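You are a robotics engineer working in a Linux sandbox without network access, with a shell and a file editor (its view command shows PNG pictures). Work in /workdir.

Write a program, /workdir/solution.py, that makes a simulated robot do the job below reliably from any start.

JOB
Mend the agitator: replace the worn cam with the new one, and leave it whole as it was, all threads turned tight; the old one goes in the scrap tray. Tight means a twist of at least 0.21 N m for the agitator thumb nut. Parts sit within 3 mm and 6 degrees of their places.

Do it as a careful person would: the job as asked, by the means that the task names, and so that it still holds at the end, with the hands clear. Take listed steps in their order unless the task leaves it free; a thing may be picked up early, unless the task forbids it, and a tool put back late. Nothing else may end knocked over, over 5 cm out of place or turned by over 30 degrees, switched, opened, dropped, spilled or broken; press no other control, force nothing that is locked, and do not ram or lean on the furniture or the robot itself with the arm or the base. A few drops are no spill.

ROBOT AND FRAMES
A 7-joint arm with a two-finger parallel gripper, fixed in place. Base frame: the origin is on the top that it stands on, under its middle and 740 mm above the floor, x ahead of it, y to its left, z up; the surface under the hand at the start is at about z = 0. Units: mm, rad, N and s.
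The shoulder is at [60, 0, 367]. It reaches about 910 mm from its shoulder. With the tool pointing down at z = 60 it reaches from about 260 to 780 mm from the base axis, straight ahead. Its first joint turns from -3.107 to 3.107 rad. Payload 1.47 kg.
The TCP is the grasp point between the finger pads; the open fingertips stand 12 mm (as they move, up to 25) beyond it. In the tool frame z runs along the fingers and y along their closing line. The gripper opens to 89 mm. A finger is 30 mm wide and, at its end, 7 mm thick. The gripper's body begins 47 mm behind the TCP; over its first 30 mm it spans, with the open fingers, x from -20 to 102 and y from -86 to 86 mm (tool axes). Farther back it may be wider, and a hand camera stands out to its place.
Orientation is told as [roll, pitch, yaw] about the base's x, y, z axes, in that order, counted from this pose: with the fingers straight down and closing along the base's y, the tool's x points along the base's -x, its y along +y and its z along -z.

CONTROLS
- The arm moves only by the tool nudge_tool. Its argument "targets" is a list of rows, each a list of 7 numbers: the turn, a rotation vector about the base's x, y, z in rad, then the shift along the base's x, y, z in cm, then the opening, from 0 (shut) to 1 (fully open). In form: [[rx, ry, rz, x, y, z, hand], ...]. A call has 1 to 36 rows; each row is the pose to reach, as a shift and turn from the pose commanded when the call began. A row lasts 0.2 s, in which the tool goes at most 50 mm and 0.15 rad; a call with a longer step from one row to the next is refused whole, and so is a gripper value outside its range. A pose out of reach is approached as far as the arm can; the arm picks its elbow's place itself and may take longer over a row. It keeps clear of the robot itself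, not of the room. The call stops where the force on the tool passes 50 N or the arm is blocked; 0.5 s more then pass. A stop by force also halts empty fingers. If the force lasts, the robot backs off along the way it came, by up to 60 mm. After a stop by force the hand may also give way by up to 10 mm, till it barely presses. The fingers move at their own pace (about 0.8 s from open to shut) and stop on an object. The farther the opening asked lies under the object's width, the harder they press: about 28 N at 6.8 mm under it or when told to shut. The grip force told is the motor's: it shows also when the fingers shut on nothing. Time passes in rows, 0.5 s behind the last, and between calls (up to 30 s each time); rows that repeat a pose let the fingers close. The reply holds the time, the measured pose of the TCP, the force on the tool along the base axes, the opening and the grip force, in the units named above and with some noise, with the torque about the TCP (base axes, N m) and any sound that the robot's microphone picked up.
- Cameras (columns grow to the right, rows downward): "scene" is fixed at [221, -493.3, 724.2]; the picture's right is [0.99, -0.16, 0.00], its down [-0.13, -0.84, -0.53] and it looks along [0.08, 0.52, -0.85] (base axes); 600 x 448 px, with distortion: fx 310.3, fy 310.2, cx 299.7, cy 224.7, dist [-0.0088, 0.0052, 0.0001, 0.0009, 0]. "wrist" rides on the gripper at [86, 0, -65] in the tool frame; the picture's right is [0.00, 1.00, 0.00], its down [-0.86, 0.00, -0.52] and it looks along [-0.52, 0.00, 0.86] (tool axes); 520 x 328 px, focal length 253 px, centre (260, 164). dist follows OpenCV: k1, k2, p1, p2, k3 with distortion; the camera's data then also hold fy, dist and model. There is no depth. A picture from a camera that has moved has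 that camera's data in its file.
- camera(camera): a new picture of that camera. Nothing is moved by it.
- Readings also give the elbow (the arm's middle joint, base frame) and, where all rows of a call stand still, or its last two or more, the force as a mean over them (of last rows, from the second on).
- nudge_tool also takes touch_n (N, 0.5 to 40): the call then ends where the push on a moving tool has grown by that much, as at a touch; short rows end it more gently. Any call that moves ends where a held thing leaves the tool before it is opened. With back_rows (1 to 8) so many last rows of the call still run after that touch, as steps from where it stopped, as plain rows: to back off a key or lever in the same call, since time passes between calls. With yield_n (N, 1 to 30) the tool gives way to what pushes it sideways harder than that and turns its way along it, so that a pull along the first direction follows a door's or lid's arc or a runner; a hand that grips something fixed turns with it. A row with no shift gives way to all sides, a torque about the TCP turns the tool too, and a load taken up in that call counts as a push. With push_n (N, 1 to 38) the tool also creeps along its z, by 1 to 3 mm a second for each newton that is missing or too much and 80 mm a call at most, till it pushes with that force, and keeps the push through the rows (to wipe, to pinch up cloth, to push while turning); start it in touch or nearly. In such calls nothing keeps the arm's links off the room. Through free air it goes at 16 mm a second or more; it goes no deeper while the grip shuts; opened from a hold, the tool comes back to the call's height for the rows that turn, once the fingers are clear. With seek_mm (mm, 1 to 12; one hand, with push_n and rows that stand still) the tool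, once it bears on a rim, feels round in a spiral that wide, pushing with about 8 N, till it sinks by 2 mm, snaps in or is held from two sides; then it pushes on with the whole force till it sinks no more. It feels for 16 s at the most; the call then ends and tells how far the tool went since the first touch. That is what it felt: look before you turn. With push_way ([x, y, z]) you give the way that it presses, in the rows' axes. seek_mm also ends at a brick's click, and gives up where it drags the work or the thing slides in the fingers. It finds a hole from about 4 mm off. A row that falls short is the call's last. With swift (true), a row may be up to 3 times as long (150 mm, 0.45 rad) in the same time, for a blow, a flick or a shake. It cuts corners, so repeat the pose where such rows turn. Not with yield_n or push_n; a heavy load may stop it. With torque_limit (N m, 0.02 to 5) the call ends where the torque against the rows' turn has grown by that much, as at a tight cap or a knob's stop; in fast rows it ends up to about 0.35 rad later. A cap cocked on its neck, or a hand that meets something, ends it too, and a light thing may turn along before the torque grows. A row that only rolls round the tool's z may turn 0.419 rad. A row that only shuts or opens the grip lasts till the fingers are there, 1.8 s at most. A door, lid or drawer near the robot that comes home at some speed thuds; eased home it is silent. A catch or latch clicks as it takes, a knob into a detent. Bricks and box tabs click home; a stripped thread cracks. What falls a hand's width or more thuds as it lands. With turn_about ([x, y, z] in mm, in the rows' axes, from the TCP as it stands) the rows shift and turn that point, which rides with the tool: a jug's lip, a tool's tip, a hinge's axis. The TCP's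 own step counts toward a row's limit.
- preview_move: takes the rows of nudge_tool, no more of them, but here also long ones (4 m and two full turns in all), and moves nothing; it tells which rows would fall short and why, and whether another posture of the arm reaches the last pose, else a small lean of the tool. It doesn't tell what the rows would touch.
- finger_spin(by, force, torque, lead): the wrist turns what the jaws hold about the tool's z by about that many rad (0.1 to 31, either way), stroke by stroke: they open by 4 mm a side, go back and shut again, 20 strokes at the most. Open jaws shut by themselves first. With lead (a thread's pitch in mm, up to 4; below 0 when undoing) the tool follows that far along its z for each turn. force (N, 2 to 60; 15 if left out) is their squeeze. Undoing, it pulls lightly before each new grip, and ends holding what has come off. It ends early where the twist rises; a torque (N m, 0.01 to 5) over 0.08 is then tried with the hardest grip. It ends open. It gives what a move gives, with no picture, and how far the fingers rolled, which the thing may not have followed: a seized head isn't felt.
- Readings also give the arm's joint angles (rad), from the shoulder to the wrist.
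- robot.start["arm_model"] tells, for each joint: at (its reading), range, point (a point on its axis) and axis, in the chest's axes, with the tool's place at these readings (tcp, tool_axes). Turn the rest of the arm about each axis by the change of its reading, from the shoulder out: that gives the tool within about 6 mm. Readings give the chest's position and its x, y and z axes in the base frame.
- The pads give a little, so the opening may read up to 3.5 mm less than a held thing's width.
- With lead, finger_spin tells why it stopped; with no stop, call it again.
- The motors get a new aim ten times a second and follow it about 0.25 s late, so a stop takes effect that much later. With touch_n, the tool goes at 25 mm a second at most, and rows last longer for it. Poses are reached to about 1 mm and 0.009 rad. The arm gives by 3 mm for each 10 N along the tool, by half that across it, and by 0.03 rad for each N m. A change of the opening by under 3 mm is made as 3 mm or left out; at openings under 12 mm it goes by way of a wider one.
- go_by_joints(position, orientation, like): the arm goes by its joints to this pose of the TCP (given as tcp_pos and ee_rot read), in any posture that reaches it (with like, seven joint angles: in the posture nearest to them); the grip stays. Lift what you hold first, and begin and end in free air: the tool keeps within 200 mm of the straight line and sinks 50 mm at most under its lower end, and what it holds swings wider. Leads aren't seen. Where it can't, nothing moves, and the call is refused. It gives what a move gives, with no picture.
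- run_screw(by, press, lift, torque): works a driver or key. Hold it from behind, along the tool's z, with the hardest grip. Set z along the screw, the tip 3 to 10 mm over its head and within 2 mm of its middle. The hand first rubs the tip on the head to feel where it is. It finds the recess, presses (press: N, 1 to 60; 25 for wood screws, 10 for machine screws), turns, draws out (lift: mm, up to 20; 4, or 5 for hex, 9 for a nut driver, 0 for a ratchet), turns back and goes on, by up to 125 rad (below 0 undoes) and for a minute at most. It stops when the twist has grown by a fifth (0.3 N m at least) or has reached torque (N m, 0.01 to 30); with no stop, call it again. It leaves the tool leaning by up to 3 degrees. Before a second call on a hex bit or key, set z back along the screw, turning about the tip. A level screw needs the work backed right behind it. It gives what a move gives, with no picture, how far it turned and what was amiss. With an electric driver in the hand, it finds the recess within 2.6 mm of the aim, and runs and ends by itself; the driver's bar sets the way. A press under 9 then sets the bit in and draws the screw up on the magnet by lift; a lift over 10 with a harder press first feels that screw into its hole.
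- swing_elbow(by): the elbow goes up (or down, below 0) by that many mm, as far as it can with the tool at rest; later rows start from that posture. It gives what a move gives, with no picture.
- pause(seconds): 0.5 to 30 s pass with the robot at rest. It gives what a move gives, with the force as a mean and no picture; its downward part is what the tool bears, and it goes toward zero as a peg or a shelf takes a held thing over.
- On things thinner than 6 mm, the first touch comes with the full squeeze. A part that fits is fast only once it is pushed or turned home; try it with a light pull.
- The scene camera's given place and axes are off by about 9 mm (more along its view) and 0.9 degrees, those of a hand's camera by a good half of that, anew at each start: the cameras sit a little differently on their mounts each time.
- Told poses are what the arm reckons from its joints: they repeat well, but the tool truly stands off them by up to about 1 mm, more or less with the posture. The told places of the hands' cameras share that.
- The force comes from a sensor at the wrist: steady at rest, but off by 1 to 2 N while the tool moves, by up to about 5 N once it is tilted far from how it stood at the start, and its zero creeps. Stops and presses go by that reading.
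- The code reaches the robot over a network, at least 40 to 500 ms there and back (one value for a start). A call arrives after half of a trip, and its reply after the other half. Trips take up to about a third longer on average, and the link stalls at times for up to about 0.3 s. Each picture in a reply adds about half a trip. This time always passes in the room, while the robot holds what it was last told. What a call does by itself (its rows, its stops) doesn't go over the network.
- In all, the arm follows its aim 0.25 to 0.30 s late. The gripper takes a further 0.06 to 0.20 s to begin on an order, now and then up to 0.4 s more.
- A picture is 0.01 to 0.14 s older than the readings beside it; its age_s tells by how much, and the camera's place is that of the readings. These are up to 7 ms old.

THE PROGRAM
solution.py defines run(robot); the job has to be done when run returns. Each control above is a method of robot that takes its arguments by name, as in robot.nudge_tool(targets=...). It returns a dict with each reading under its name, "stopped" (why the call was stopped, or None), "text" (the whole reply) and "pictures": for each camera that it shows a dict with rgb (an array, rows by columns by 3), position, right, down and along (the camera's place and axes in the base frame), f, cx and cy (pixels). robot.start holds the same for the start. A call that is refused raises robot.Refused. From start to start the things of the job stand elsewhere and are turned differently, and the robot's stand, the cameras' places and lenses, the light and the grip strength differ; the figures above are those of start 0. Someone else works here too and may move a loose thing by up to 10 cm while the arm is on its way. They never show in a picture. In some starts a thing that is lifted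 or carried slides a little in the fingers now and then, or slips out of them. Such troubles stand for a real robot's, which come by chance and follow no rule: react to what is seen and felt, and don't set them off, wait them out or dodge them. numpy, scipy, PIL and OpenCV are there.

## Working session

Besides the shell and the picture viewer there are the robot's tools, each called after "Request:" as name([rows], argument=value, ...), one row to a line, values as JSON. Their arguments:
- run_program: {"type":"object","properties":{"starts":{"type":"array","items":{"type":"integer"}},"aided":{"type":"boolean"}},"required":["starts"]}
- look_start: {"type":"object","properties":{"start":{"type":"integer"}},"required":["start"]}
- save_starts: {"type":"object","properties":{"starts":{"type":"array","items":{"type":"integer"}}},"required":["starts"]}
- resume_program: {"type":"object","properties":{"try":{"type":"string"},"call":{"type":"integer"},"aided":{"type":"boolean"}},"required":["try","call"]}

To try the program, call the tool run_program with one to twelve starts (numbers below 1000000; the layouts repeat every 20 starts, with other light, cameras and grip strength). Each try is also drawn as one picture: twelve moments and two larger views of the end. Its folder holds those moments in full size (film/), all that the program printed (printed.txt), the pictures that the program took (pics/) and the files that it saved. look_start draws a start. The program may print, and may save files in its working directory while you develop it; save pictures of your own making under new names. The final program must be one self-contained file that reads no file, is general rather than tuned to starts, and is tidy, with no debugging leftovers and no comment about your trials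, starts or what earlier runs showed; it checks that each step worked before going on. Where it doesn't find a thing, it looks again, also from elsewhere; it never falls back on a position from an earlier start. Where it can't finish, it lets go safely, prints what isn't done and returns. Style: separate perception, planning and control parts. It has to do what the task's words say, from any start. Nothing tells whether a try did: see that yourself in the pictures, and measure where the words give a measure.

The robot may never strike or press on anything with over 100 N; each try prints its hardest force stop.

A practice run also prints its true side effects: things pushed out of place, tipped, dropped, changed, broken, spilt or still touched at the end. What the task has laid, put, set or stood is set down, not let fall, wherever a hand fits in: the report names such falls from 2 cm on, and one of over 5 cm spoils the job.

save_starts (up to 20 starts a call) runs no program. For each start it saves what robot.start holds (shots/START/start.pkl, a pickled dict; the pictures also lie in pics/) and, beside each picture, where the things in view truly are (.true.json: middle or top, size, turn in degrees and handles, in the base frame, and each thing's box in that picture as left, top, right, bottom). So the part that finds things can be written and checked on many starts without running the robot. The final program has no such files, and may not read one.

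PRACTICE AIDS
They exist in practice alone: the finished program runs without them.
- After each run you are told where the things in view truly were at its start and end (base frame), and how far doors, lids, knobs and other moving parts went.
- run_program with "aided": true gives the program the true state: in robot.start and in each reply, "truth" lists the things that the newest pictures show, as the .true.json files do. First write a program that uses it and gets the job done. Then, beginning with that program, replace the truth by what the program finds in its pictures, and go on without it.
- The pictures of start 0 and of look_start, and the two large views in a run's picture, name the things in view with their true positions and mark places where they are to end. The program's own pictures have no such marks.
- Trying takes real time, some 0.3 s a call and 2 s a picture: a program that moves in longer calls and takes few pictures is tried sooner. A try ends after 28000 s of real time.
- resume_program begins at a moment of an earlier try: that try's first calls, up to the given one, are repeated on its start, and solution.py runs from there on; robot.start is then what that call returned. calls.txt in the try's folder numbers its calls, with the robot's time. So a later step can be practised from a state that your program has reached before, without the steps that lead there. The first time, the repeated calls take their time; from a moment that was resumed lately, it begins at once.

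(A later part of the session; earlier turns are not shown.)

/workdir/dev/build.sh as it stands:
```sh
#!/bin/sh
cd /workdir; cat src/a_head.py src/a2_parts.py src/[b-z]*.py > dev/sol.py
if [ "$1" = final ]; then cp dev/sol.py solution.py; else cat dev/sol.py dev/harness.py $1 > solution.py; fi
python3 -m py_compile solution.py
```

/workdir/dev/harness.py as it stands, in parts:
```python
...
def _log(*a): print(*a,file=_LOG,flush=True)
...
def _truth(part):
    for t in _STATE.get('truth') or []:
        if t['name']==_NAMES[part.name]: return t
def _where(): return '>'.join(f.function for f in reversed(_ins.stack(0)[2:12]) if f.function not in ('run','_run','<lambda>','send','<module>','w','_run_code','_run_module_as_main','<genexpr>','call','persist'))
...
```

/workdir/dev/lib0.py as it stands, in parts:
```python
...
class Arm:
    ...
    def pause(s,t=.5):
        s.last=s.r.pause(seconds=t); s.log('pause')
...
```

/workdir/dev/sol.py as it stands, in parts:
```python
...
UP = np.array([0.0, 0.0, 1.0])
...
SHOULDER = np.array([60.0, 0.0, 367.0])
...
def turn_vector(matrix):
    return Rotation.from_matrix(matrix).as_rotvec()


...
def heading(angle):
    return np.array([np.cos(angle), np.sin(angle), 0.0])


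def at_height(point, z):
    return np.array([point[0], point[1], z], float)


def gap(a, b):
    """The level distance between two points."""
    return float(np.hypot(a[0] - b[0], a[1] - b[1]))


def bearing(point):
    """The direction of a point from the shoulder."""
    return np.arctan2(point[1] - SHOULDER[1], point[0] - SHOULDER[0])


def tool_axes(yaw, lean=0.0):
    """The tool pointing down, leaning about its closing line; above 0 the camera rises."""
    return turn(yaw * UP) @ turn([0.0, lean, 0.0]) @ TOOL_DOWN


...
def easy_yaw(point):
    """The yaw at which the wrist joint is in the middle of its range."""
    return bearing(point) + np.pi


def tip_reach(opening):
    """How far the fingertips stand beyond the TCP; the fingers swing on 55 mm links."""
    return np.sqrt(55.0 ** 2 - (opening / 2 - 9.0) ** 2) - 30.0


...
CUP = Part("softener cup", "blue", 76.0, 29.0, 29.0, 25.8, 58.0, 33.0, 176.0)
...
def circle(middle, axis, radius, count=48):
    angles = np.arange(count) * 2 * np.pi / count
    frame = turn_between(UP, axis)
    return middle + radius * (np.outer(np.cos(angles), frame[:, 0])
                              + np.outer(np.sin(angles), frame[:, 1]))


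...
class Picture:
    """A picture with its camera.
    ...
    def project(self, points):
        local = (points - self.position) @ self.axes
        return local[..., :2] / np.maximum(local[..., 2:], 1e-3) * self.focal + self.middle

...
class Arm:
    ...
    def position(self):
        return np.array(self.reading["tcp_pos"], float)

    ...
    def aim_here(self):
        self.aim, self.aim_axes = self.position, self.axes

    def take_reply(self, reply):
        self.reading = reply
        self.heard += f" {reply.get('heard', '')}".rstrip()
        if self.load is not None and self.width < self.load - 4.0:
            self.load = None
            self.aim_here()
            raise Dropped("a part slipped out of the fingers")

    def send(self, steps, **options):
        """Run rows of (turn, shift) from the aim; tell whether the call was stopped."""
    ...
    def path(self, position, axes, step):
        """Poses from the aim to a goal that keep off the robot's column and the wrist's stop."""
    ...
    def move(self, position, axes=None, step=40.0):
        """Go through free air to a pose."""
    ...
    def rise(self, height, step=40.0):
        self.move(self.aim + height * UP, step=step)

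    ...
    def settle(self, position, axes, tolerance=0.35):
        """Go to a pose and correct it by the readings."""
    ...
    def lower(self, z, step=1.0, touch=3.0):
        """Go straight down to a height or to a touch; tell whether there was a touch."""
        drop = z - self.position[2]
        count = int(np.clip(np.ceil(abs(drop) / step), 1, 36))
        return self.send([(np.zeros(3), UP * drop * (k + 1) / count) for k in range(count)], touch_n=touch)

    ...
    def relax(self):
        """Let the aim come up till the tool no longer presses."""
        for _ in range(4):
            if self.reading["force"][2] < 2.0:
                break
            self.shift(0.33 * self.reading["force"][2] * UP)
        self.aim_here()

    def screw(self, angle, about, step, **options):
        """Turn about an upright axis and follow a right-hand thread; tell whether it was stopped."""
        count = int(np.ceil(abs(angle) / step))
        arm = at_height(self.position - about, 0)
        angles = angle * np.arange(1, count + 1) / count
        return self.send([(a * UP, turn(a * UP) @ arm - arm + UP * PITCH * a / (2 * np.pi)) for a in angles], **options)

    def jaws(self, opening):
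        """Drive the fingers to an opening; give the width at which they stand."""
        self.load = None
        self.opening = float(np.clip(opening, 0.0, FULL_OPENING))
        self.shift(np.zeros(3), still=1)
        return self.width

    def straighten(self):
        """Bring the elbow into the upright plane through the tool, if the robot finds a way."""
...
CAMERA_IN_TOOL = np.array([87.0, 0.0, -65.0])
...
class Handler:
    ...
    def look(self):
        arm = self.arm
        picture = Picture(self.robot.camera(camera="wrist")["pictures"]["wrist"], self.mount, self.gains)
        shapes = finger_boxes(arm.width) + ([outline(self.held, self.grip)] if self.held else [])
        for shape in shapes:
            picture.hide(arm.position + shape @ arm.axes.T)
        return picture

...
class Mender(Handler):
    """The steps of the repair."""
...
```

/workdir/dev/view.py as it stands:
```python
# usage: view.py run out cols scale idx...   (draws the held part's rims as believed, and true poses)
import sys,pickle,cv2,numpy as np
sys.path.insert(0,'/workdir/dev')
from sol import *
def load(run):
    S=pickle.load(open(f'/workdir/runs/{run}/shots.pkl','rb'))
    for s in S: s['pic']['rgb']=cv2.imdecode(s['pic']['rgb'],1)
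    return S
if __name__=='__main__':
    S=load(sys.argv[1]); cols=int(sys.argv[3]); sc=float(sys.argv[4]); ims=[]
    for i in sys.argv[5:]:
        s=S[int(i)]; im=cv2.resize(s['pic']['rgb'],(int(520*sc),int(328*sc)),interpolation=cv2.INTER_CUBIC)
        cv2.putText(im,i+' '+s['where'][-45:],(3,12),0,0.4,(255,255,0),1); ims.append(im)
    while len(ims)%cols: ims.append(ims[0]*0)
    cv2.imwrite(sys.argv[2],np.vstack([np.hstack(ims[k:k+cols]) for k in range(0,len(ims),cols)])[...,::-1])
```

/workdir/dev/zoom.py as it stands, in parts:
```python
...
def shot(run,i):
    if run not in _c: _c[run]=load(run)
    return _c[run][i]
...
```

```bash
cd /workdir && cat > dev/x1.py <<'EOF'
def _run(robot):
    m=Mender(robot); arm=m.arm; ax=at_height(arm.position,0); arm.opening=22.5
    def steps(d,n,stop=None):
        out=[]
        for k in range(n):
            arm.screw(d,ax,0.015); out.append((arm.yaw,arm.reading['moment'][2],arm.width))
            if stop and len(out)>1 and np.mean([o[1] for o in out[-2:]])>stop: break
        print('d',d,'yaw %.3f'%out[0][0],' '.join('%.2f'%o[1] for o in out),'w',out[-1][2],'yaw %.3f'%out[-1][0],arm.heard)
    def regrip():
        arm.jaws(42); arm.aim_here(); arm.jaws(22.5)
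    arm.screw(-1.5,ax,0.03,torque_limit=0.15); print('stop',arm.yaw)
    for lim in (0.22,0.3,0.4,0.5):
        steps(-0.03,16,lim)
        regrip(); steps(0.03,14)
    steps(-0.03,30)
EOF
dev/build.sh dev/x1.py; sed -n 322,326p runs/015_start7/calls.txt | cut -c1-120
```

```text
322 678.4 s nudge_tool
323 681.1 s nudge_tool
324 683.3 s nudge_tool
325 687.9 s nudge_tool
326 689.1 s nudge_tool
```

Request:
resume_program(try="015_start7", call=324, aided=true)

```text
start 7: the program crashed; ended at 684 s after 1 calls; force stops 0; side effects: ag nut is still touched; picture: runs/016_start7/film.png
truly, at the start (base frame, mm): agitator base middle [460.0, 318.0, 86.0], turned 0.0 degrees; agitator auger middle [460.0, 318.0, 131.0], turned 0.0 degrees; new cam middle [692.0, 188.0, 17.0], turned -18.0 degrees; softener cup middle [460.0, 318.0, 214.0], turned 0.0 degrees; scrap top [126.0, 343.0, 4.0], turned 0.0 degrees; scrap tray middle [126.0, 343.0, 15.0], turned 0.0 degrees
truly, at the end (base frame, mm): agitator base middle [460.0, 318.0, 86.0], turned 0.0 degrees; agitator auger middle [460.0, 318.0, 131.0], turned 0.0 degrees; new cam middle [460.0, 318.0, 173.0], turned -4.0 degrees; agitator seal middle [461.0, 318.0, 195.0], turned 36.0 degrees; agitator thumb nut middle [460.0, 318.0, 207.0], turned -143.0 degrees; softener cup middle [460.0, 105.0, 38.0], turned -24.0 degrees; worn cam middle [128.0, 344.0, 21.0], turned 43.0 degrees; scrap top [126.0, 343.0, 4.0], turned 0.0 degrees; scrap tray middle [126.0, 343.0, 15.0], turned 0.0 degrees
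Traceback (most recent call last):
  File "solution.py", line 1429, in run
    try: _run(_Proxy(robot))
         ~~~~^^^^^^^^^^^^^^^
  File "solution.py", line 1445, in _run
    arm.screw(-1.5,ax,0.03,torque_limit=0.15); print('stop',arm.yaw)
    ~~~~~~~~~^^^^^^^^^^^^^^^^^^^^^^^^^^^^^^^^
  File "solution.py", line 890, in screw
    return self.send([(a * UP, turn(a * UP) @ arm - arm + UP * PITCH * a / (2 * np.pi)) for a in angles], **options)
           ~~~~~~~~~^^^^^^^^^^^^^^^^^^^^^^^^^^^^^^^^^^^^^^^^^^^^^^^^^^^^^^^^^^^^^^^^^^^^^^^^^^^^^^^^^^^^^^^^^^^^^^^^
  File "solution.py", line 815, in send
    reply = self.robot.nudge_tool(targets=rows, **options)
  File "solution.py", line 1392, in call
    try: r=getattr(s._r,name)(**kw)
           ~~~~~~~~~~~~~~~~~~^^^^^^
Refused: the rows must be a list of 1 to 36 entries
```

```bash
cd /workdir && sed -i 's/arm.screw(-1.5,ax,0.03/arm.screw(-1.05,ax,0.03/' dev/x1.py && dev/build.sh dev/x1.py
```

```text
(no output)
```

Request:
resume_program(try="015_start7", call=324)

```text
start 7: the program ran to its end; ended at 884 s after 149 calls; force stops 0; side effects: ag nut is still touched; picture: runs/017_start7/film.png
truly, at the start (base frame, mm): agitator base middle [460.0, 318.0, 86.0], turned 0.0 degrees; agitator auger middle [460.0, 318.0, 131.0], turned 0.0 degrees; new cam middle [692.0, 188.0, 17.0], turned -18.0 degrees; softener cup middle [460.0, 318.0, 214.0], turned 0.0 degrees; scrap top [126.0, 343.0, 4.0], turned 0.0 degrees; scrap tray middle [126.0, 343.0, 15.0], turned 0.0 degrees
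truly, at the end (base frame, mm): agitator base middle [460.0, 318.0, 86.0], turned 0.0 degrees; agitator auger middle [460.0, 318.0, 131.0], turned 0.0 degrees; new cam middle [460.0, 318.0, 173.0], turned -4.0 degrees; agitator seal middle [461.0, 318.0, 195.0], turned 36.0 degrees; agitator thumb nut middle [460.0, 318.0, 206.0], turned 149.0 degrees; softener cup middle [460.0, 105.0, 38.0], turned -24.0 degrees; worn cam middle [128.0, 344.0, 21.0], turned 43.0 degrees; scrap top [126.0, 343.0, 4.0], turned 0.0 degrees; scrap tray middle [126.0, 343.0, 15.0], turned 0.0 degrees
stop -1.48
d -0.03 yaw -1.503 0.08 0.12 0.12 0.14 0.15 0.13 0.13 0.46 w 30.4 yaw -1.698 
d 0.03 yaw -1.700 -0.32 -0.39 -0.16 -0.10 -0.06 -0.11 -0.04 -0.10 -0.03 0.01 -0.04 -0.06 -0.07 -0.06 w 30.4 yaw -1.295 
d -0.03 yaw -1.326 0.07 0.05 0.11 0.10 0.11 0.03 0.01 0.06 0.09 -0.03 0.12 0.15 -0.02 0.26 0.47 w 30.4 yaw -1.728 
d 0.03 yaw -1.726 -0.32 -0.45 -0.14 -0.13 -0.05 -0.13 -0.18 -0.08 -0.07 -0.10 -0.10 -0.06 -0.08 -0.06 w 30.4 yaw -1.326 
d -0.03 yaw -1.348 0.08 0.07 0.11 0.06 0.10 0.03 0.11 0.19 0.11 0.21 0.13 0.14 0.15 0.36 0.53 w 30.4 yaw -1.759 
d 0.03 yaw -1.758 -0.32 -0.47 -0.01 -0.13 0.01 -0.09 -0.09 -0.14 -0.12 -0.15 -0.11 -0.08 -0.09 -0.04 w 30.4 yaw -1.360 
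d -0.03 yaw -1.382 0.11 0.06 0.05 0.10 0.04 0.06 0.01 0.10 0.00 0.08 0.06 0.13 0.21 0.17 0.26 0.38 w 30.4 yaw -1.824 
d 0.03 yaw -1.813 -0.36 -0.53 -0.40 -0.24 -0.15 -0.03 0.01 -0.11 -0.04 -0.05 -0.05 -0.08 -0.14 -0.11 w 30.7 yaw -1.419 
d -0.03 yaw -1.438 0.11 0.13 0.14 0.12 0.14 0.20 0.28 0.31 0.32 0.32 0.37 0.36 0.36 0.54 0.49 0.46 0.37 0.32 0.33 0.33 0.37 0.32 0.30 0.25 0.24 0.23 0.21 0.16 0.14 0.08 w 31.4 yaw -2.313
```

```bash
cd /workdir && cat > dev/x2.py <<'EOF'
def _run(robot):
    m=Mender(robot); arm=m.arm
    robot.pause(seconds=3); m.look()
    t=_truth(CUP); print(t); c=np.array(t['centre'])
    arm.move(at_height(arm.aim,320))
    r=robot.preview_move(targets=[[0,0,0,-30,-10,0,1],[0,0,0,-32,-15,-25,1],[0,0,0,40,0,-25,1]]); print({k:v for k,v in r.items() if k!='truth'})
    r=robot.preview_move(targets=[[0,0,0,1,0,0,1]]); print({k:v for k,v in r.items() if k!='truth'})
    for roll in (-2.6,-1.8,-1.0,-0.2,0.6,1.4,2.2,2.9):
        axes=tool_axes(easy_yaw(c)+roll,-0.35)
        arm.move(c+70*UP+45*heading(easy_yaw(c)+roll)+200*UP,axes)
        cam=arm.position+axes@CAMERA_IN_TOOL
        if gap(cam,(409,41))>150:
            arm.rise(-200); m.look(); arm.rise(200)
        print(roll,arm.reading['joint angles'])
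EOF
python3 - <<'EOF'
p='/workdir/dev/harness.py'; s=open(p).read()
s=s.replace("            else:\n                ex=","            elif name=='preview_move': _log(f'#{s.n} PREVIEW',_where(),r['text'][:200])\n            else:\n                ex=")
open(p,'w').write(s)
EOF
dev/build.sh dev/x2.py; python3 -c "
import pickle;s=pickle.load(open('/workdir/shots/0/start.pkl','rb'));print([j['range'] for j in s['arm_model']['joints']] if 'joints' in s['arm_model'] else s['arm_model'])"
```

```text
{'at': [-0.8114, -0.2166, 0.09879, 2.05321, 0.02234, 1.30428, 2.4206], 'range': [[-3.05433, 3.05433], [-2.02458, 2.05949], [-3.05433, 3.05433], [-0.05236, 3.15905], [-3.05433, 3.05433], [-1.65806, 3.10669], [-3.05433, 3.05433]], 'point': [[60.0, 0.0, 0.0], [60.0, 0.0, 0.0], [16.7, 45.7, 286.2], [55.5, 12.2, 297.4], [320.3, -218.0, 281.8], [320.3, -218.0, 281.8], [377.4, -268.1, 184.8]], 'axis': [[0.0, 0.0, 1.0], [0.7252, 0.6885, 0.0], [-0.1479, 0.1558, 0.9766], [0.6553, 0.755, -0.0212], [0.7248, -0.6365, -0.2637], [0.6599, 0.7513, 0.0004], [0.0, 0.0006, -1.0]], 'slides': [False, False, False, False, False, False, False], 'tcp': [377.4, -268.0, 35.0], 'tool_axes': [[-1.0, -0.0003, 0.0], [-0.0003, 1.0, 0.0006], [0.0, 0.0006, -1.0]]}
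```

Request:
resume_program(try="015_start10", call=371, aided=true)

```text
start 10: the program ran to its end; ended at 749 s after 37 calls; force stops 0; side effects: none; picture: runs/018_start10/film.png
truly, at the start (base frame, mm): agitator base middle [409.0, 41.0, 86.0], turned -45.0 degrees; agitator auger middle [409.0, 41.0, 131.0], turned -45.0 degrees; new cam middle [561.0, -266.0, 17.0], turned -54.0 degrees; softener cup middle [409.0, 41.0, 214.0], turned -45.0 degrees; scrap top [221.0, 271.0, 4.0], turned -51.0 degrees
truly, at the end (base frame, mm): agitator base middle [409.0, 41.0, 86.0], turned -45.0 degrees; agitator auger middle [409.0, 41.0, 131.0], turned -45.0 degrees; new cam middle [409.0, 41.0, 173.0], turned -52.0 degrees; agitator seal middle [409.0, 42.0, 195.0], turned -45.0 degrees; agitator thumb nut middle [409.0, 41.0, 206.0], turned 118.0 degrees; softener cup middle [514.0, 264.0, 29.0], turned 40.0 degrees; worn cam middle [223.0, 269.0, 21.0], turned 21.0 degrees; scrap top [221.0, 271.0, 4.0], turned -51.0 degrees; scrap tray middle [221.0, 271.0, 15.0], turned -51.0 degrees
{'name': 'softener cup', 'centre': [514.0, 264.0, 29.0], 'size': [58.0, 58.0, 76.0], 'yaw': 40.0, 'tilt': 90, 'foot_top_z': [-12.0, 70.0]}
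{'stopped': None, 'text': 'would fall short: row 3 (row 3: joint 1 at its end (1 is at the shoulder); short by 202.0 mm and 0.0 rad; no clear posture reaches the last pose from here)', 'would fall short': 'row 3 (row 3: joint 1 at its end (1 is at the shoulder); short by 202.0 mm and 0.0 rad; no clear posture reaches the last pose from here)', 'pictures': {}}
{'stopped': None, 'text': 'every row is in reach', 'every row is in reach': '', 'pictures': {}}
-2.6 [0.548, 0.154, -0.03, 2.039, 0.3, 0.674, 2.381]
-1.8 [0.442, 0.202, 0.047, 1.916, 0.4, 0.993, 1.55]
-1.0 [0.375, 0.286, 0.113, 1.756, 0.264, 1.314, 0.867]
-0.2 [0.354, 0.346, 0.187, 1.651, 0.012, 1.492, 0.211]
0.6 [0.34, 0.335, 0.26, 1.682, -0.258, 1.449, -0.456]
1.4 [0.279, 0.251, 0.332, 1.833, -0.452, 1.196, -1.126]
2.2 [0.162, 0.183, 0.412, 1.983, -0.49, 0.845, -1.864]
2.9 [0.014, 0.169, 0.532, 2.061, -0.293, 0.611, -2.688]
```

```bash
cd /workdir && grep -c PIC runs/018_start10/log.txt; python3 dev/view.py 018_start10 /tmp/v.png 3 0.8 1 2 3 4 5 6 7
```

```text
9
```

View /tmp/v.png

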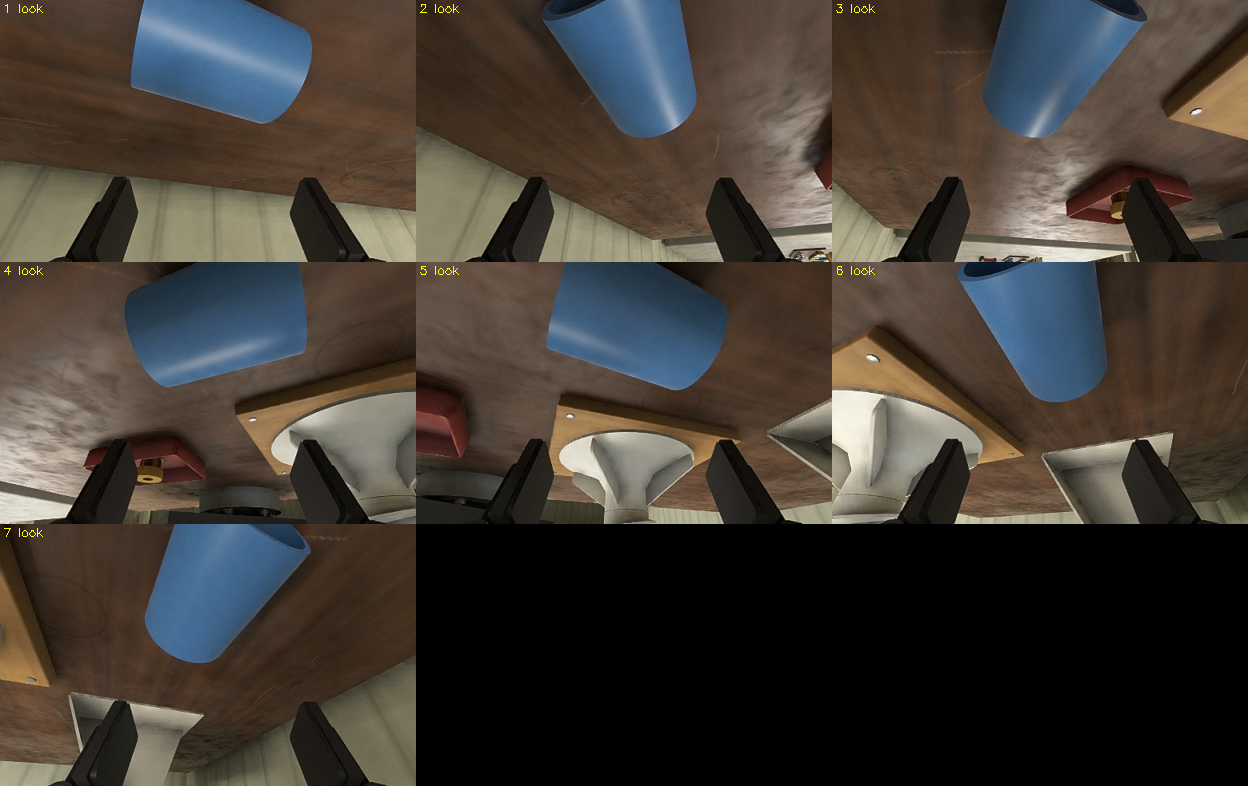

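```bash
cd /workdir && f(){ grep -E "^#($2) " runs/015_start$1/log.txt | sed -e 's/q3.*q7 [-0-9.]*//' -e 's/slide_on>//' | cut -c1-150; echo; }; f 10 '18[89]|19[0-8]'; f 7 '20[89]|21[0-6]'; f 1 '23[3-9]|24[01]'; f 11 '21[7-9]|22[0-5]'; grep -h 'slide_on>lower' runs/015_start{0,2,9,12}/log.txt | cut -c1-110; python3 - <<'EOF'
import pickle
S=pickle.load(open('/workdir/runs/015_start4/shots.pkl','rb'))
for s in S:
    t=[t for t in s['truth'] if t['name']=='new cam']
    if t: print(s['n'],t[0]['centre'],end='; ')
EOF
```

```text
#188 t359.1 hold_over_shaft>travel>move p[408.6, 39.7, 275.2] y2.758 F[0.3, 0.7, -0.4] Mz0.0 w43.6/23.4  
#189 PIC 23 hold_over_shaft>check_grip>look
#190 t360.5 hold_over_shaft>settle>move p[408.7, 39.8, 255.1] y2.766 F[0.0, 0.3, -0.5] Mz0.0 w43.6/23.2  
#191 t364.4 lower p[408.7, 40.1, 233.6] y2.766 F[0.2, 0.1, -0.6] Mz0.01 w43.6/23.5  STOP in row 16: the force on the tool changed by as much as was as
#192 t384.3 push p[406.7, 41.0, 200.2] y2.759 F[13.7, 3.7, 2.7] Mz0.01 w42.8/26.7   the tool went since the first touch: [-1.5, 0.5, -1.2]
#193 t385.2 push>relax>shift p[406.7, 40.9, 200.2] y2.759 F[15.2, 4.1, 1.0] Mz-0.01 w42.8/27.7  
#194 t386.5 lower p[406.7, 40.9, 200.3] y2.759 F[1.0, 0.5, 0.3] Mz0.01 w42.8/27.3  STOP in row 2: the force on the tool changed by as much as was aske
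#195 t388.0 let_go>jaws>shift p[406.7, 40.9, 200.2] y2.759 F[0.3, 0.5, 0.2] Mz0.0 w62.8/0.1  
#196 t389.1 rise>move p[406.6, 41.0, 235.0] y2.758 F[0.3, 0.6, 0.0] Mz0.0 w62.8/0.1  
#197 PIC 24 look
#198 t390.4 fetch>pick_up>look_at>travel>move p[406.4, 40.6, 261.1] y2.758 F[0.4, 0.5, -0.4] Mz0.0 w62.8/0.0  

#208 t407.7 hold_over_shaft>settle p[460.1, 318.0, 255.7] y-2.559 F[0.1, 0.2, -0.4] Mz0.01 w41.9/22.3  
#209 t408.8 hold_over_shaft>settle p[460.3, 318.2, 255.5] y-2.559 F[0.7, -0.2, -0.9] Mz0.01 w41.9/22.1  
#210 t412.8 lower p[460.7, 318.2, 232.7] y-2.559 F[0.0, 0.5, -0.6] Mz0.0 w41.9/22.2  STOP in row 16: the force on the tool changed by as much as was a
#211 t432.1 push p[460.5, 317.5, 201.7] y-2.586 F[-2.7, -1.2, 10.4] Mz0.0 w41.6/22.4   the tool went since the first touch: [0.0, -0.7, -0.4]
#212 t433.1 push>relax>shift p[460.4, 317.7, 201.7] y-2.586 F[0.4, 0.3, 2.6] Mz0.01 w41.6/21.6  
#213 t434.2 push>relax>shift p[459.5, 317.6, 201.4] y-2.586 F[0.4, 0.2, 2.4] Mz0.01 w41.6/22.1  
#214 t435.3 push>relax>shift p[459.3, 317.5, 201.4] y-2.586 F[0.4, 0.2, 2.3] Mz0.01 w41.6/22.1  
#215 t436.4 push>relax>shift p[459.4, 317.5, 201.5] y-2.586 F[0.4, 0.2, 0.6] Mz0.0 w41.6/21.9  
#216 t437.8 lower p[459.4, 317.6, 201.5] y-2.586 F[-0.5, 0.0, 0.3] Mz0.01 w41.6/22.2  STOP in row 3: the force on the tool changed by as much as was a

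#233 t457.1 hold_over_shaft>settle p[266.9, 490.4, 235.4] y-2.18 F[0.1, -0.1, -0.2] Mz-0.02 w35.2/21.6  
#234 t459.4 lower p[267.1, 490.4, 230.4] y-2.18 F[0.5, -0.2, -0.3] Mz-0.01 w35.2/21.5  STOP in row 7: the force on the tool changed by as much as was 
#235 t477.6 push p[266.6, 488.6, 215.3] y-2.196 F[4.3, 4.9, 9.0] Mz0.0 w35.2/21.9   the tool went since the first touch: [-0.6, -1.6, -0.1]
#236 t478.7 push>relax>shift p[266.5, 488.6, 215.3] y-2.194 F[5.6, 7.3, 4.0] Mz0.01 w35.2/22.2  
#237 t479.8 push>relax>shift p[266.5, 488.6, 215.3] y-2.194 F[4.7, 7.1, 2.6] Mz0.0 w35.2/21.8  
#238 t480.9 push>relax>shift p[266.5, 488.6, 215.3] y-2.194 F[4.8, 8.0, 0.8] Mz-0.01 w35.2/22.1  
#239 t482.2 lower p[266.5, 488.6, 215.3] y-2.194 F[0.1, 0.0, 0.5] Mz-0.01 w35.2/21.7  STOP in row 2: the force on the tool changed by as much as was a
#240 t483.7 let_go>jaws>shift p[266.5, 488.6, 215.3] y-2.194 F[0.2, 0.0, 0.0] Mz-0.01 w55.6/0.0  
#241 t485.0 rise>move p[266.0, 488.1, 251.1] y-2.194 F[0.5, -0.3, 0.1] Mz-0.02 w55.6/0.1  

#217 t380.4 hold_over_shaft>settle p[338.1, -30.1, 236.0] y3.02 F[-0.2, -0.2, -0.2] Mz0.01 w35.3/26.9  
#218 t382.3 lower p[339.0, -29.5, 232.4] y3.018 F[-0.5, -0.1, 0.6] Mz0.01 w35.3/26.4  STOP in row 7: the force on the tool changed by as much as was a
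#219 t385.1 push p[336.8, -29.5, 224.4] y3.018 F[0.7, -0.6, 0.9] Mz0.01 w35.3/26.8  STOP in row 4: it sank and bears again, or is held from two sides;
#220 t386.2 lower p[336.8, -29.5, 224.4] y3.018 F[0.4, -0.2, 0.5] Mz0.01 w35.3/26.4  STOP in row 2: the force on the tool changed by as much as was as
#221 t388.6 push p[337.0, -29.6, 216.9] y3.016 F[-0.3, -0.3, 1.5] Mz0.01 w34.6/26.7  STOP in row 4: it sank and bears again, or is held from two sides
#222 t389.9 lower p[337.3, -29.6, 216.9] y3.016 F[-0.3, -0.2, 0.5] Mz0.01 w34.6/26.6  STOP in row 3: the force on the tool changed by as much as was a
#223 t391.3 let_go>jaws>shift p[337.3, -29.5, 216.8] y3.016 F[-0.2, -0.2, 0.1] Mz0.01 w54.1/0.1  
#224 t392.3 rise>move p[337.2, -29.6, 251.4] y3.016 F[-0.2, -0.1, 0.0] Mz0.01 w54.1/0.0  
#225 PIC 29 look

#190 t346.5 slide_on>lower p[318.5, -160.4, 201.6] y2.576 F[-0.1, 0.3, 0.5] Mz0.01 w43.3/23.5 q3 -0.719 q7 0.3
#211 t373.4 slide_on>lower p[318.9, -160.4, 216.4] y2.831 F[-0.3, 0.2, 0.4] Mz0.01 w35.0/26.5 q3 -0.764 q7 0.1
#217 t389.8 slide_on>lower p[317.3, -559.7, 202.3] y2.091 F[0.3, 0.2, 0.2] Mz0.01 w44.2/25.4 q3 0.161 q7 -0.02
#243 t421.2 slide_on>lower p[318.4, -559.5, 216.4] y2.217 F[0.5, 0.0, 0.1] Mz0.01 w34.9/26.8 q3 0.157 q7 -0.15
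#220 t404.6 slide_on>lower p[510.2, 268.0, 201.3] y-2.098 F[-0.8, 0.2, 0.6] Mz0.01 w42.9/27.1 q3 0.297 q7 -0.4
#240 t431.8 slide_on>lower p[510.1, 268.3, 216.3] y-2.496 F[-0.3, 0.4, 0.3] Mz0.0 w34.8/27.1 q3 0.246 q7 -0.03
#200 t352.2 slide_on>lower p[318.9, -261.3, 202.1] y2.382 F[0.3, 0.1, 0.4] Mz0.0 w43.0/24.8 q3 -0.791 q7 0.117
#224 t380.5 slide_on>lower p[318.5, -260.6, 217.3] y2.163 F[0.2, -0.3, 0.4] Mz0.01 w35.3/17.3 q3 -0.728 q7 0.3
3 [309.0, -147.0, 17.0]; 6 [309.0, -147.0, 17.0]; 9 [309.0, -147.0, 17.0]; 12 [309.0, -147.0, 17.0]; 15 [309.0, -147.0, 17.0]; 19 [309.0, -147.0, 17.0]; 22 [309.0, -147.0, 17.0]; 25 [309.0, -147.0, 17.0]; 32 [309.0, -147.0, 17.0]; 37 [309.0, -147.0, 17.0]; 118 [309.0, -147.0, 17.0]; 123 [309.0, -147.0, 17.0]; 140 [309.0, -147.0, 17.0]; 145 [309.0, -147.0, 17.0]; 153 [309.0, -147.0, 17.0]; 161 [309.0, -147.0, 17.0]; 163 [309.0, -147.0, 17.0]; 167 [309.0, -147.0, 17.0]; 175 [309.0, -147.0, 17.0]; 178 [309.0, -147.0, 17.0]; 181 [235.0, -128.0, 17.0]; 184 [235.0, -128.0, 17.0]; 
```

```bash
cd /workdir && grep -E '^#16[3-8] ' runs/015_start15/log.txt | cut -c1-130; cat > dev/x3.py <<'EOF'
def _run(robot):
    m=Mender(robot); arm=m.arm; arm.opening=34
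    def show(n): print(n,arm.reading['joint angles'],arm.reading['elbow'],arm.position)
    def pv(p,yaw):
        poses=arm.path(at_height(p,arm.aim[2]),tool_axes(yaw),40)[::-6][::-1]+[(p,tool_axes(yaw))]
        print(robot.preview_move(targets=[[*turn_vector(a@arm.aim_axes.T),*((q-arm.aim)/10),0.38] for q,a in poses])['text'][:200])
    show('start'); g=np.array([275,-11,50.]); pv(g,3.1); pv(g,3.1+2.9); pv(g,3.1-1.5)
    r=robot.swing_elbow(by=100); print(r['text'][-200:]); arm.take_reply(r); arm.aim_here(); show('swing'); pv(g,3.1)
    j=arm.reading['joint angles']
    for dz in (0,5,30):
        try:
            arm.take_reply(robot.go_by_joints(position=list(arm.position+dz*UP),orientation=arm.reading['ee_rot'],like=[float(bearing(arm.position)),j[1],0,j[3],0,j[5],float(-arm.roll)])); arm.aim_here(); show('joints'); pv(g,3.1); break
        except robot.Refused as e: print(e)
    arm.move(at_height(SHOULDER+450*heading(-0.5),330)); show('out'); arm.straighten(); show('str'); pv(g,3.1)
    arm.move(at_height(g,300),tool_axes(3.1)); show('over')
EOF
dev/build.sh dev/x3.py
```

```text
#163 PIC 15 scrap_worn_cam>lift_off>close_on>note_grip>look
#164 t304.5 scrap_worn_cam>lift_off>draw_up>rise>move p[168.3, -259.5, 274.6] y2.206 F[0.3, -0.2, -0.4] Mz0.0 w41.6/27.4 q3 0.707 
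#165 PIC 16 scrap_worn_cam>check_grip>look
#166 t306.0 scrap_worn_cam>set_down>travel>move p[167.4, -259.3, 346.8] y2.204 F[0.3, -0.2, -0.4] Mz0.0 w41.6/28.0 q3 0.599 q7 -0.
#167 t308.2 scrap_worn_cam>set_down>travel>move p[275.9, -10.0, 346.6] y3.098 F[0.0, -0.3, -0.3] Mz-0.02 w41.6/27.5 q3 0.665 q7 -0
#168 t309.5 scrap_worn_cam>set_down>travel>move p[274.9, -10.9, 216.3] y3.094 F[0.3, -0.2, -0.1] Mz-0.01 w41.6/27.3 q3 1.044 q7 -0
```

Request:
resume_program(try="015_start15", call=166)

```text
start 15: the program ran to its end; ended at 314 s after 12 calls; force stops 0; side effects: ag worn is still touched; picture: runs/019_start15/film.png
truly, at the start (base frame, mm): agitator base middle [168.0, -260.0, 86.0], turned -90.0 degrees; agitator auger middle [168.0, -260.0, 131.0], turned -90.0 degrees; new cam middle [202.0, -430.0, 17.0], turned 176.0 degrees; softener cup middle [168.0, -260.0, 214.0], turned -90.0 degrees; scrap top [267.0, -7.0, 4.0], turned -109.0 degrees
truly, at the end (base frame, mm): agitator base middle [168.0, -260.0, 86.0], turned -90.0 degrees; agitator auger middle [168.0, -260.0, 131.0], turned -90.0 degrees; new cam middle [202.0, -430.0, 17.0], turned 176.0 degrees; agitator seal middle [-27.0, -360.0, 5.0], turned -140.0 degrees; agitator thumb nut middle [384.0, -245.0, 7.0], turned -37.0 degrees; softener cup middle [93.0, -465.0, 38.0], turned -108.0 degrees; worn cam middle [274.0, -11.0, 271.0], turned -38.0 degrees; scrap top [267.0, -7.0, 4.0], turned -109.0 degrees; scrap tray middle [267.0, -7.0, 15.0], turned -109.0 degrees
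start [-1.96, -0.859, 0.599, 2.55, 0.449, 1.375, -0.696] [160.9, 168.0, 590.9] [ 167.3 -259.3  346.9]
would fall short: row 3 (row 3: the arm would meet the robot's body; short by 167.0 mm and 0.0 rad; another posture of the arm reaches the last pose)
would fall short: row 5, 7 (row 5: the arm would meet the robot's body; short by 6.0 mm and 0.087 rad; another posture of the arm reaches the last pose)
would fall short: row 3 (row 3: the arm would meet the robot's body; short by 172.0 mm and 0.0 rad; another posture of the arm reaches the last pose)
.25, 1.286, -0.49]
elbow: [88.1, 159.0, 617.2]
out of reach, approached as far as the arm can: row 1
chest position: [-0.1, -0.1, 366.9]
chest axes: [[1.0, 0.0, 0.0], [0.0, 1.0, 0.0], [0.0, 0.0, 1.0]]
swing [-1.63, -0.735, 0.365, 2.566, 0.25, 1.286, -0.49] [88.1, 159.0, 617.2] [ 168.3 -259.9  346.8]
would fall short: row 3 (row 3: the arm would meet the robot's body; short by 167.0 mm and 0.0 rad; another posture of the arm reaches the last pose)
it found no way there; nothing moved
it found no way there; nothing moved
it found no way there; nothing moved
out [-1.698, -0.164, 1.147, 2.1, 0.166, 1.115, 0.307] [111.0, 19.9, 660.0] [ 455.  -215.6  330.6]
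str [-0.417, -0.065, -0.079, 2.103, -0.012, 1.103, 0.449] [88.9, -16.9, 662.9] [ 455.  -216.   330.9]
every row is in reach
over [-0.101, -0.965, 0.04, 2.847, 0.037, 1.264, -0.049] [-150.1, 23.0, 577.0] [273.8 -11.2 298.8]
```

```bash
cd /workdir && grep -E 'snap_cup>(rise|let_go|lower)' runs/015_start0/log.txt | cut -c1-130; cat > dev/x4.py <<'EOF'
def _run(robot):
    m=Mender(robot); arm=m.arm
    arm.rise(15); arm.jaws(0); ax=np.array([318,-160.3,0])
    arm.settle(at_height(ax,252+tip_reach(0)+5),tool_axes(arm.yaw))
    for k in range(2):
        t=arm.lower(arm.position[2]-30,1.0,3.0); print(t,arm.position,arm.position[2]-tip_reach(0),arm.reading['force'],arm.width)
        if t: break
    m.look()
    for f in (15,24,31,38):
        arm.send([(np.zeros(3),np.zeros(3))]*7,push_n=f); print(f,arm.position,arm.reading['force'],arm.width,arm.heard)
        if 'snap' in arm.heard: break
    m.look(); arm.relax(); arm.rise(60,10); print(arm.heard)
EOF
dev/build.sh dev/x4.py
```

```text
#375 t639.9 snap_cup>lower p[318.0, -160.5, 242.1] y2.589 F[0.0, -0.1, 0.5] Mz0.01 w57.8/26.8 q3 -0.789 q7 0.424 STOP in row 29: t
#376 t641.1 snap_cup>let_go>jaws>shift p[318.1, -160.5, 242.2] y2.589 F[0.3, -0.1, -0.2] Mz0.01 w69.5/0.1 q3 -0.789 q7 0.424 
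#377 t642.3 snap_cup>rise>move p[317.7, -160.3, 284.9] y2.589 F[0.1, 0.0, -0.2] Mz0.02 w69.5/0.0 q3 -0.705 q7 0.417 
#385 t650.6 snap_cup>lower p[318.4, -160.7, 276.1] y2.583 F[-0.3, 0.2, 0.6] Mz0.02 w46.7/0.1 q3 -0.717 q7 0.419 STOP in row 8: the
#394 t664.6 snap_cup>rise>move p[318.4, -159.5, 315.2] y2.581 F[0.4, 0.2, -0.6] Mz0.02 w46.7/0.0 q3 -0.635 q7 0.407 
```

Request:
resume_program(try="015_start0", call=377, aided=true)

```text
start 0: the program ran to its end; ended at 666 s after 15 calls; force stops 0; side effects: none; picture: runs/020_start0/film.png
truly, at the start (base frame, mm): agitator base middle [318.0, -160.0, 86.0], turned -90.0 degrees; agitator auger middle [318.0, -160.0, 131.0], turned -90.0 degrees; new cam middle [342.0, -390.0, 17.0], turned 63.0 degrees; softener cup middle [318.0, -160.0, 214.0], turned -90.0 degrees; scrap top [231.0, 85.0, 4.0], turned -97.0 degrees; leaflet middle [560.0, -480.0, 133.0], turned -100.0 degrees
truly, at the end (base frame, mm): agitator base middle [318.0, -160.0, 86.0], turned -90.0 degrees; agitator auger middle [318.0, -161.0, 131.0], turned -90.0 degrees; softener cup middle [318.0, -161.0, 214.0], turned -83.0 degrees; worn cam middle [244.0, 118.0, 21.0], turned -39.0 degrees; scrap top [231.0, 85.0, 4.0], turned -97.0 degrees; scrap tray middle [231.0, 85.0, 15.0], turned -97.0 degrees
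False [ 318.3 -160.4  251.4] 227.14136013499785 [0.1, -0.1, -0.2] 0.0
True [ 318.3 -160.5  247.2] 222.94136013499784 [-0.1, 0.3, 0.5] 0.0
15 [ 319.8 -161.   246.9] [-3.8, 1.5, 16.1] 0.0 
24 [ 319.8 -161.5  246.8] [-5.1, 3.5, 22.7] 0.0 
31 [ 319.8 -160.9  246.1] [-9.6, 4.6, 30.8] 0.0  snap
 snap
```

```bash
cd /workdir && python3 dev/view.py 020_start0 /tmp/a.png 2 1 0 1; cat > /tmp/t.py <<'EOF'
import sys; sys.path.insert(0,'/workdir/dev')
from zoom import *
m=shot('015_start10',20); ims=[]
for i in (5,6):
    s=shot('018_start10',i); p=Picture(s['pic'],m['mount'],m['gains']); im=cv2.resize(s['pic']['rgb'],None,fx=3,fy=3,interpolation=cv2.INTER_CUBIC)
    ax=np.array([409,41,0.]); side=heading(bearing(SHOULDER+p.position-ax)+np.pi/2)
    for r in range(-100,101,20):
        for z in range(20,121,20):
            u=p.project(ax+side*r+z*UP)*3+1; cv2.circle(im,tuple(u.astype(int)),2,(255,0,0),-1)
    ims.append(im[460:,500:1020+200] if i==5 else im[460:,:320])
a=cv2.imread('/tmp/a.png'); cv2.imwrite('/tmp/v.png',np.vstack([a,np.hstack(ims)[...,::-1]]))
EOF
python3 /tmp/t.py
```

```text
(no output)
```

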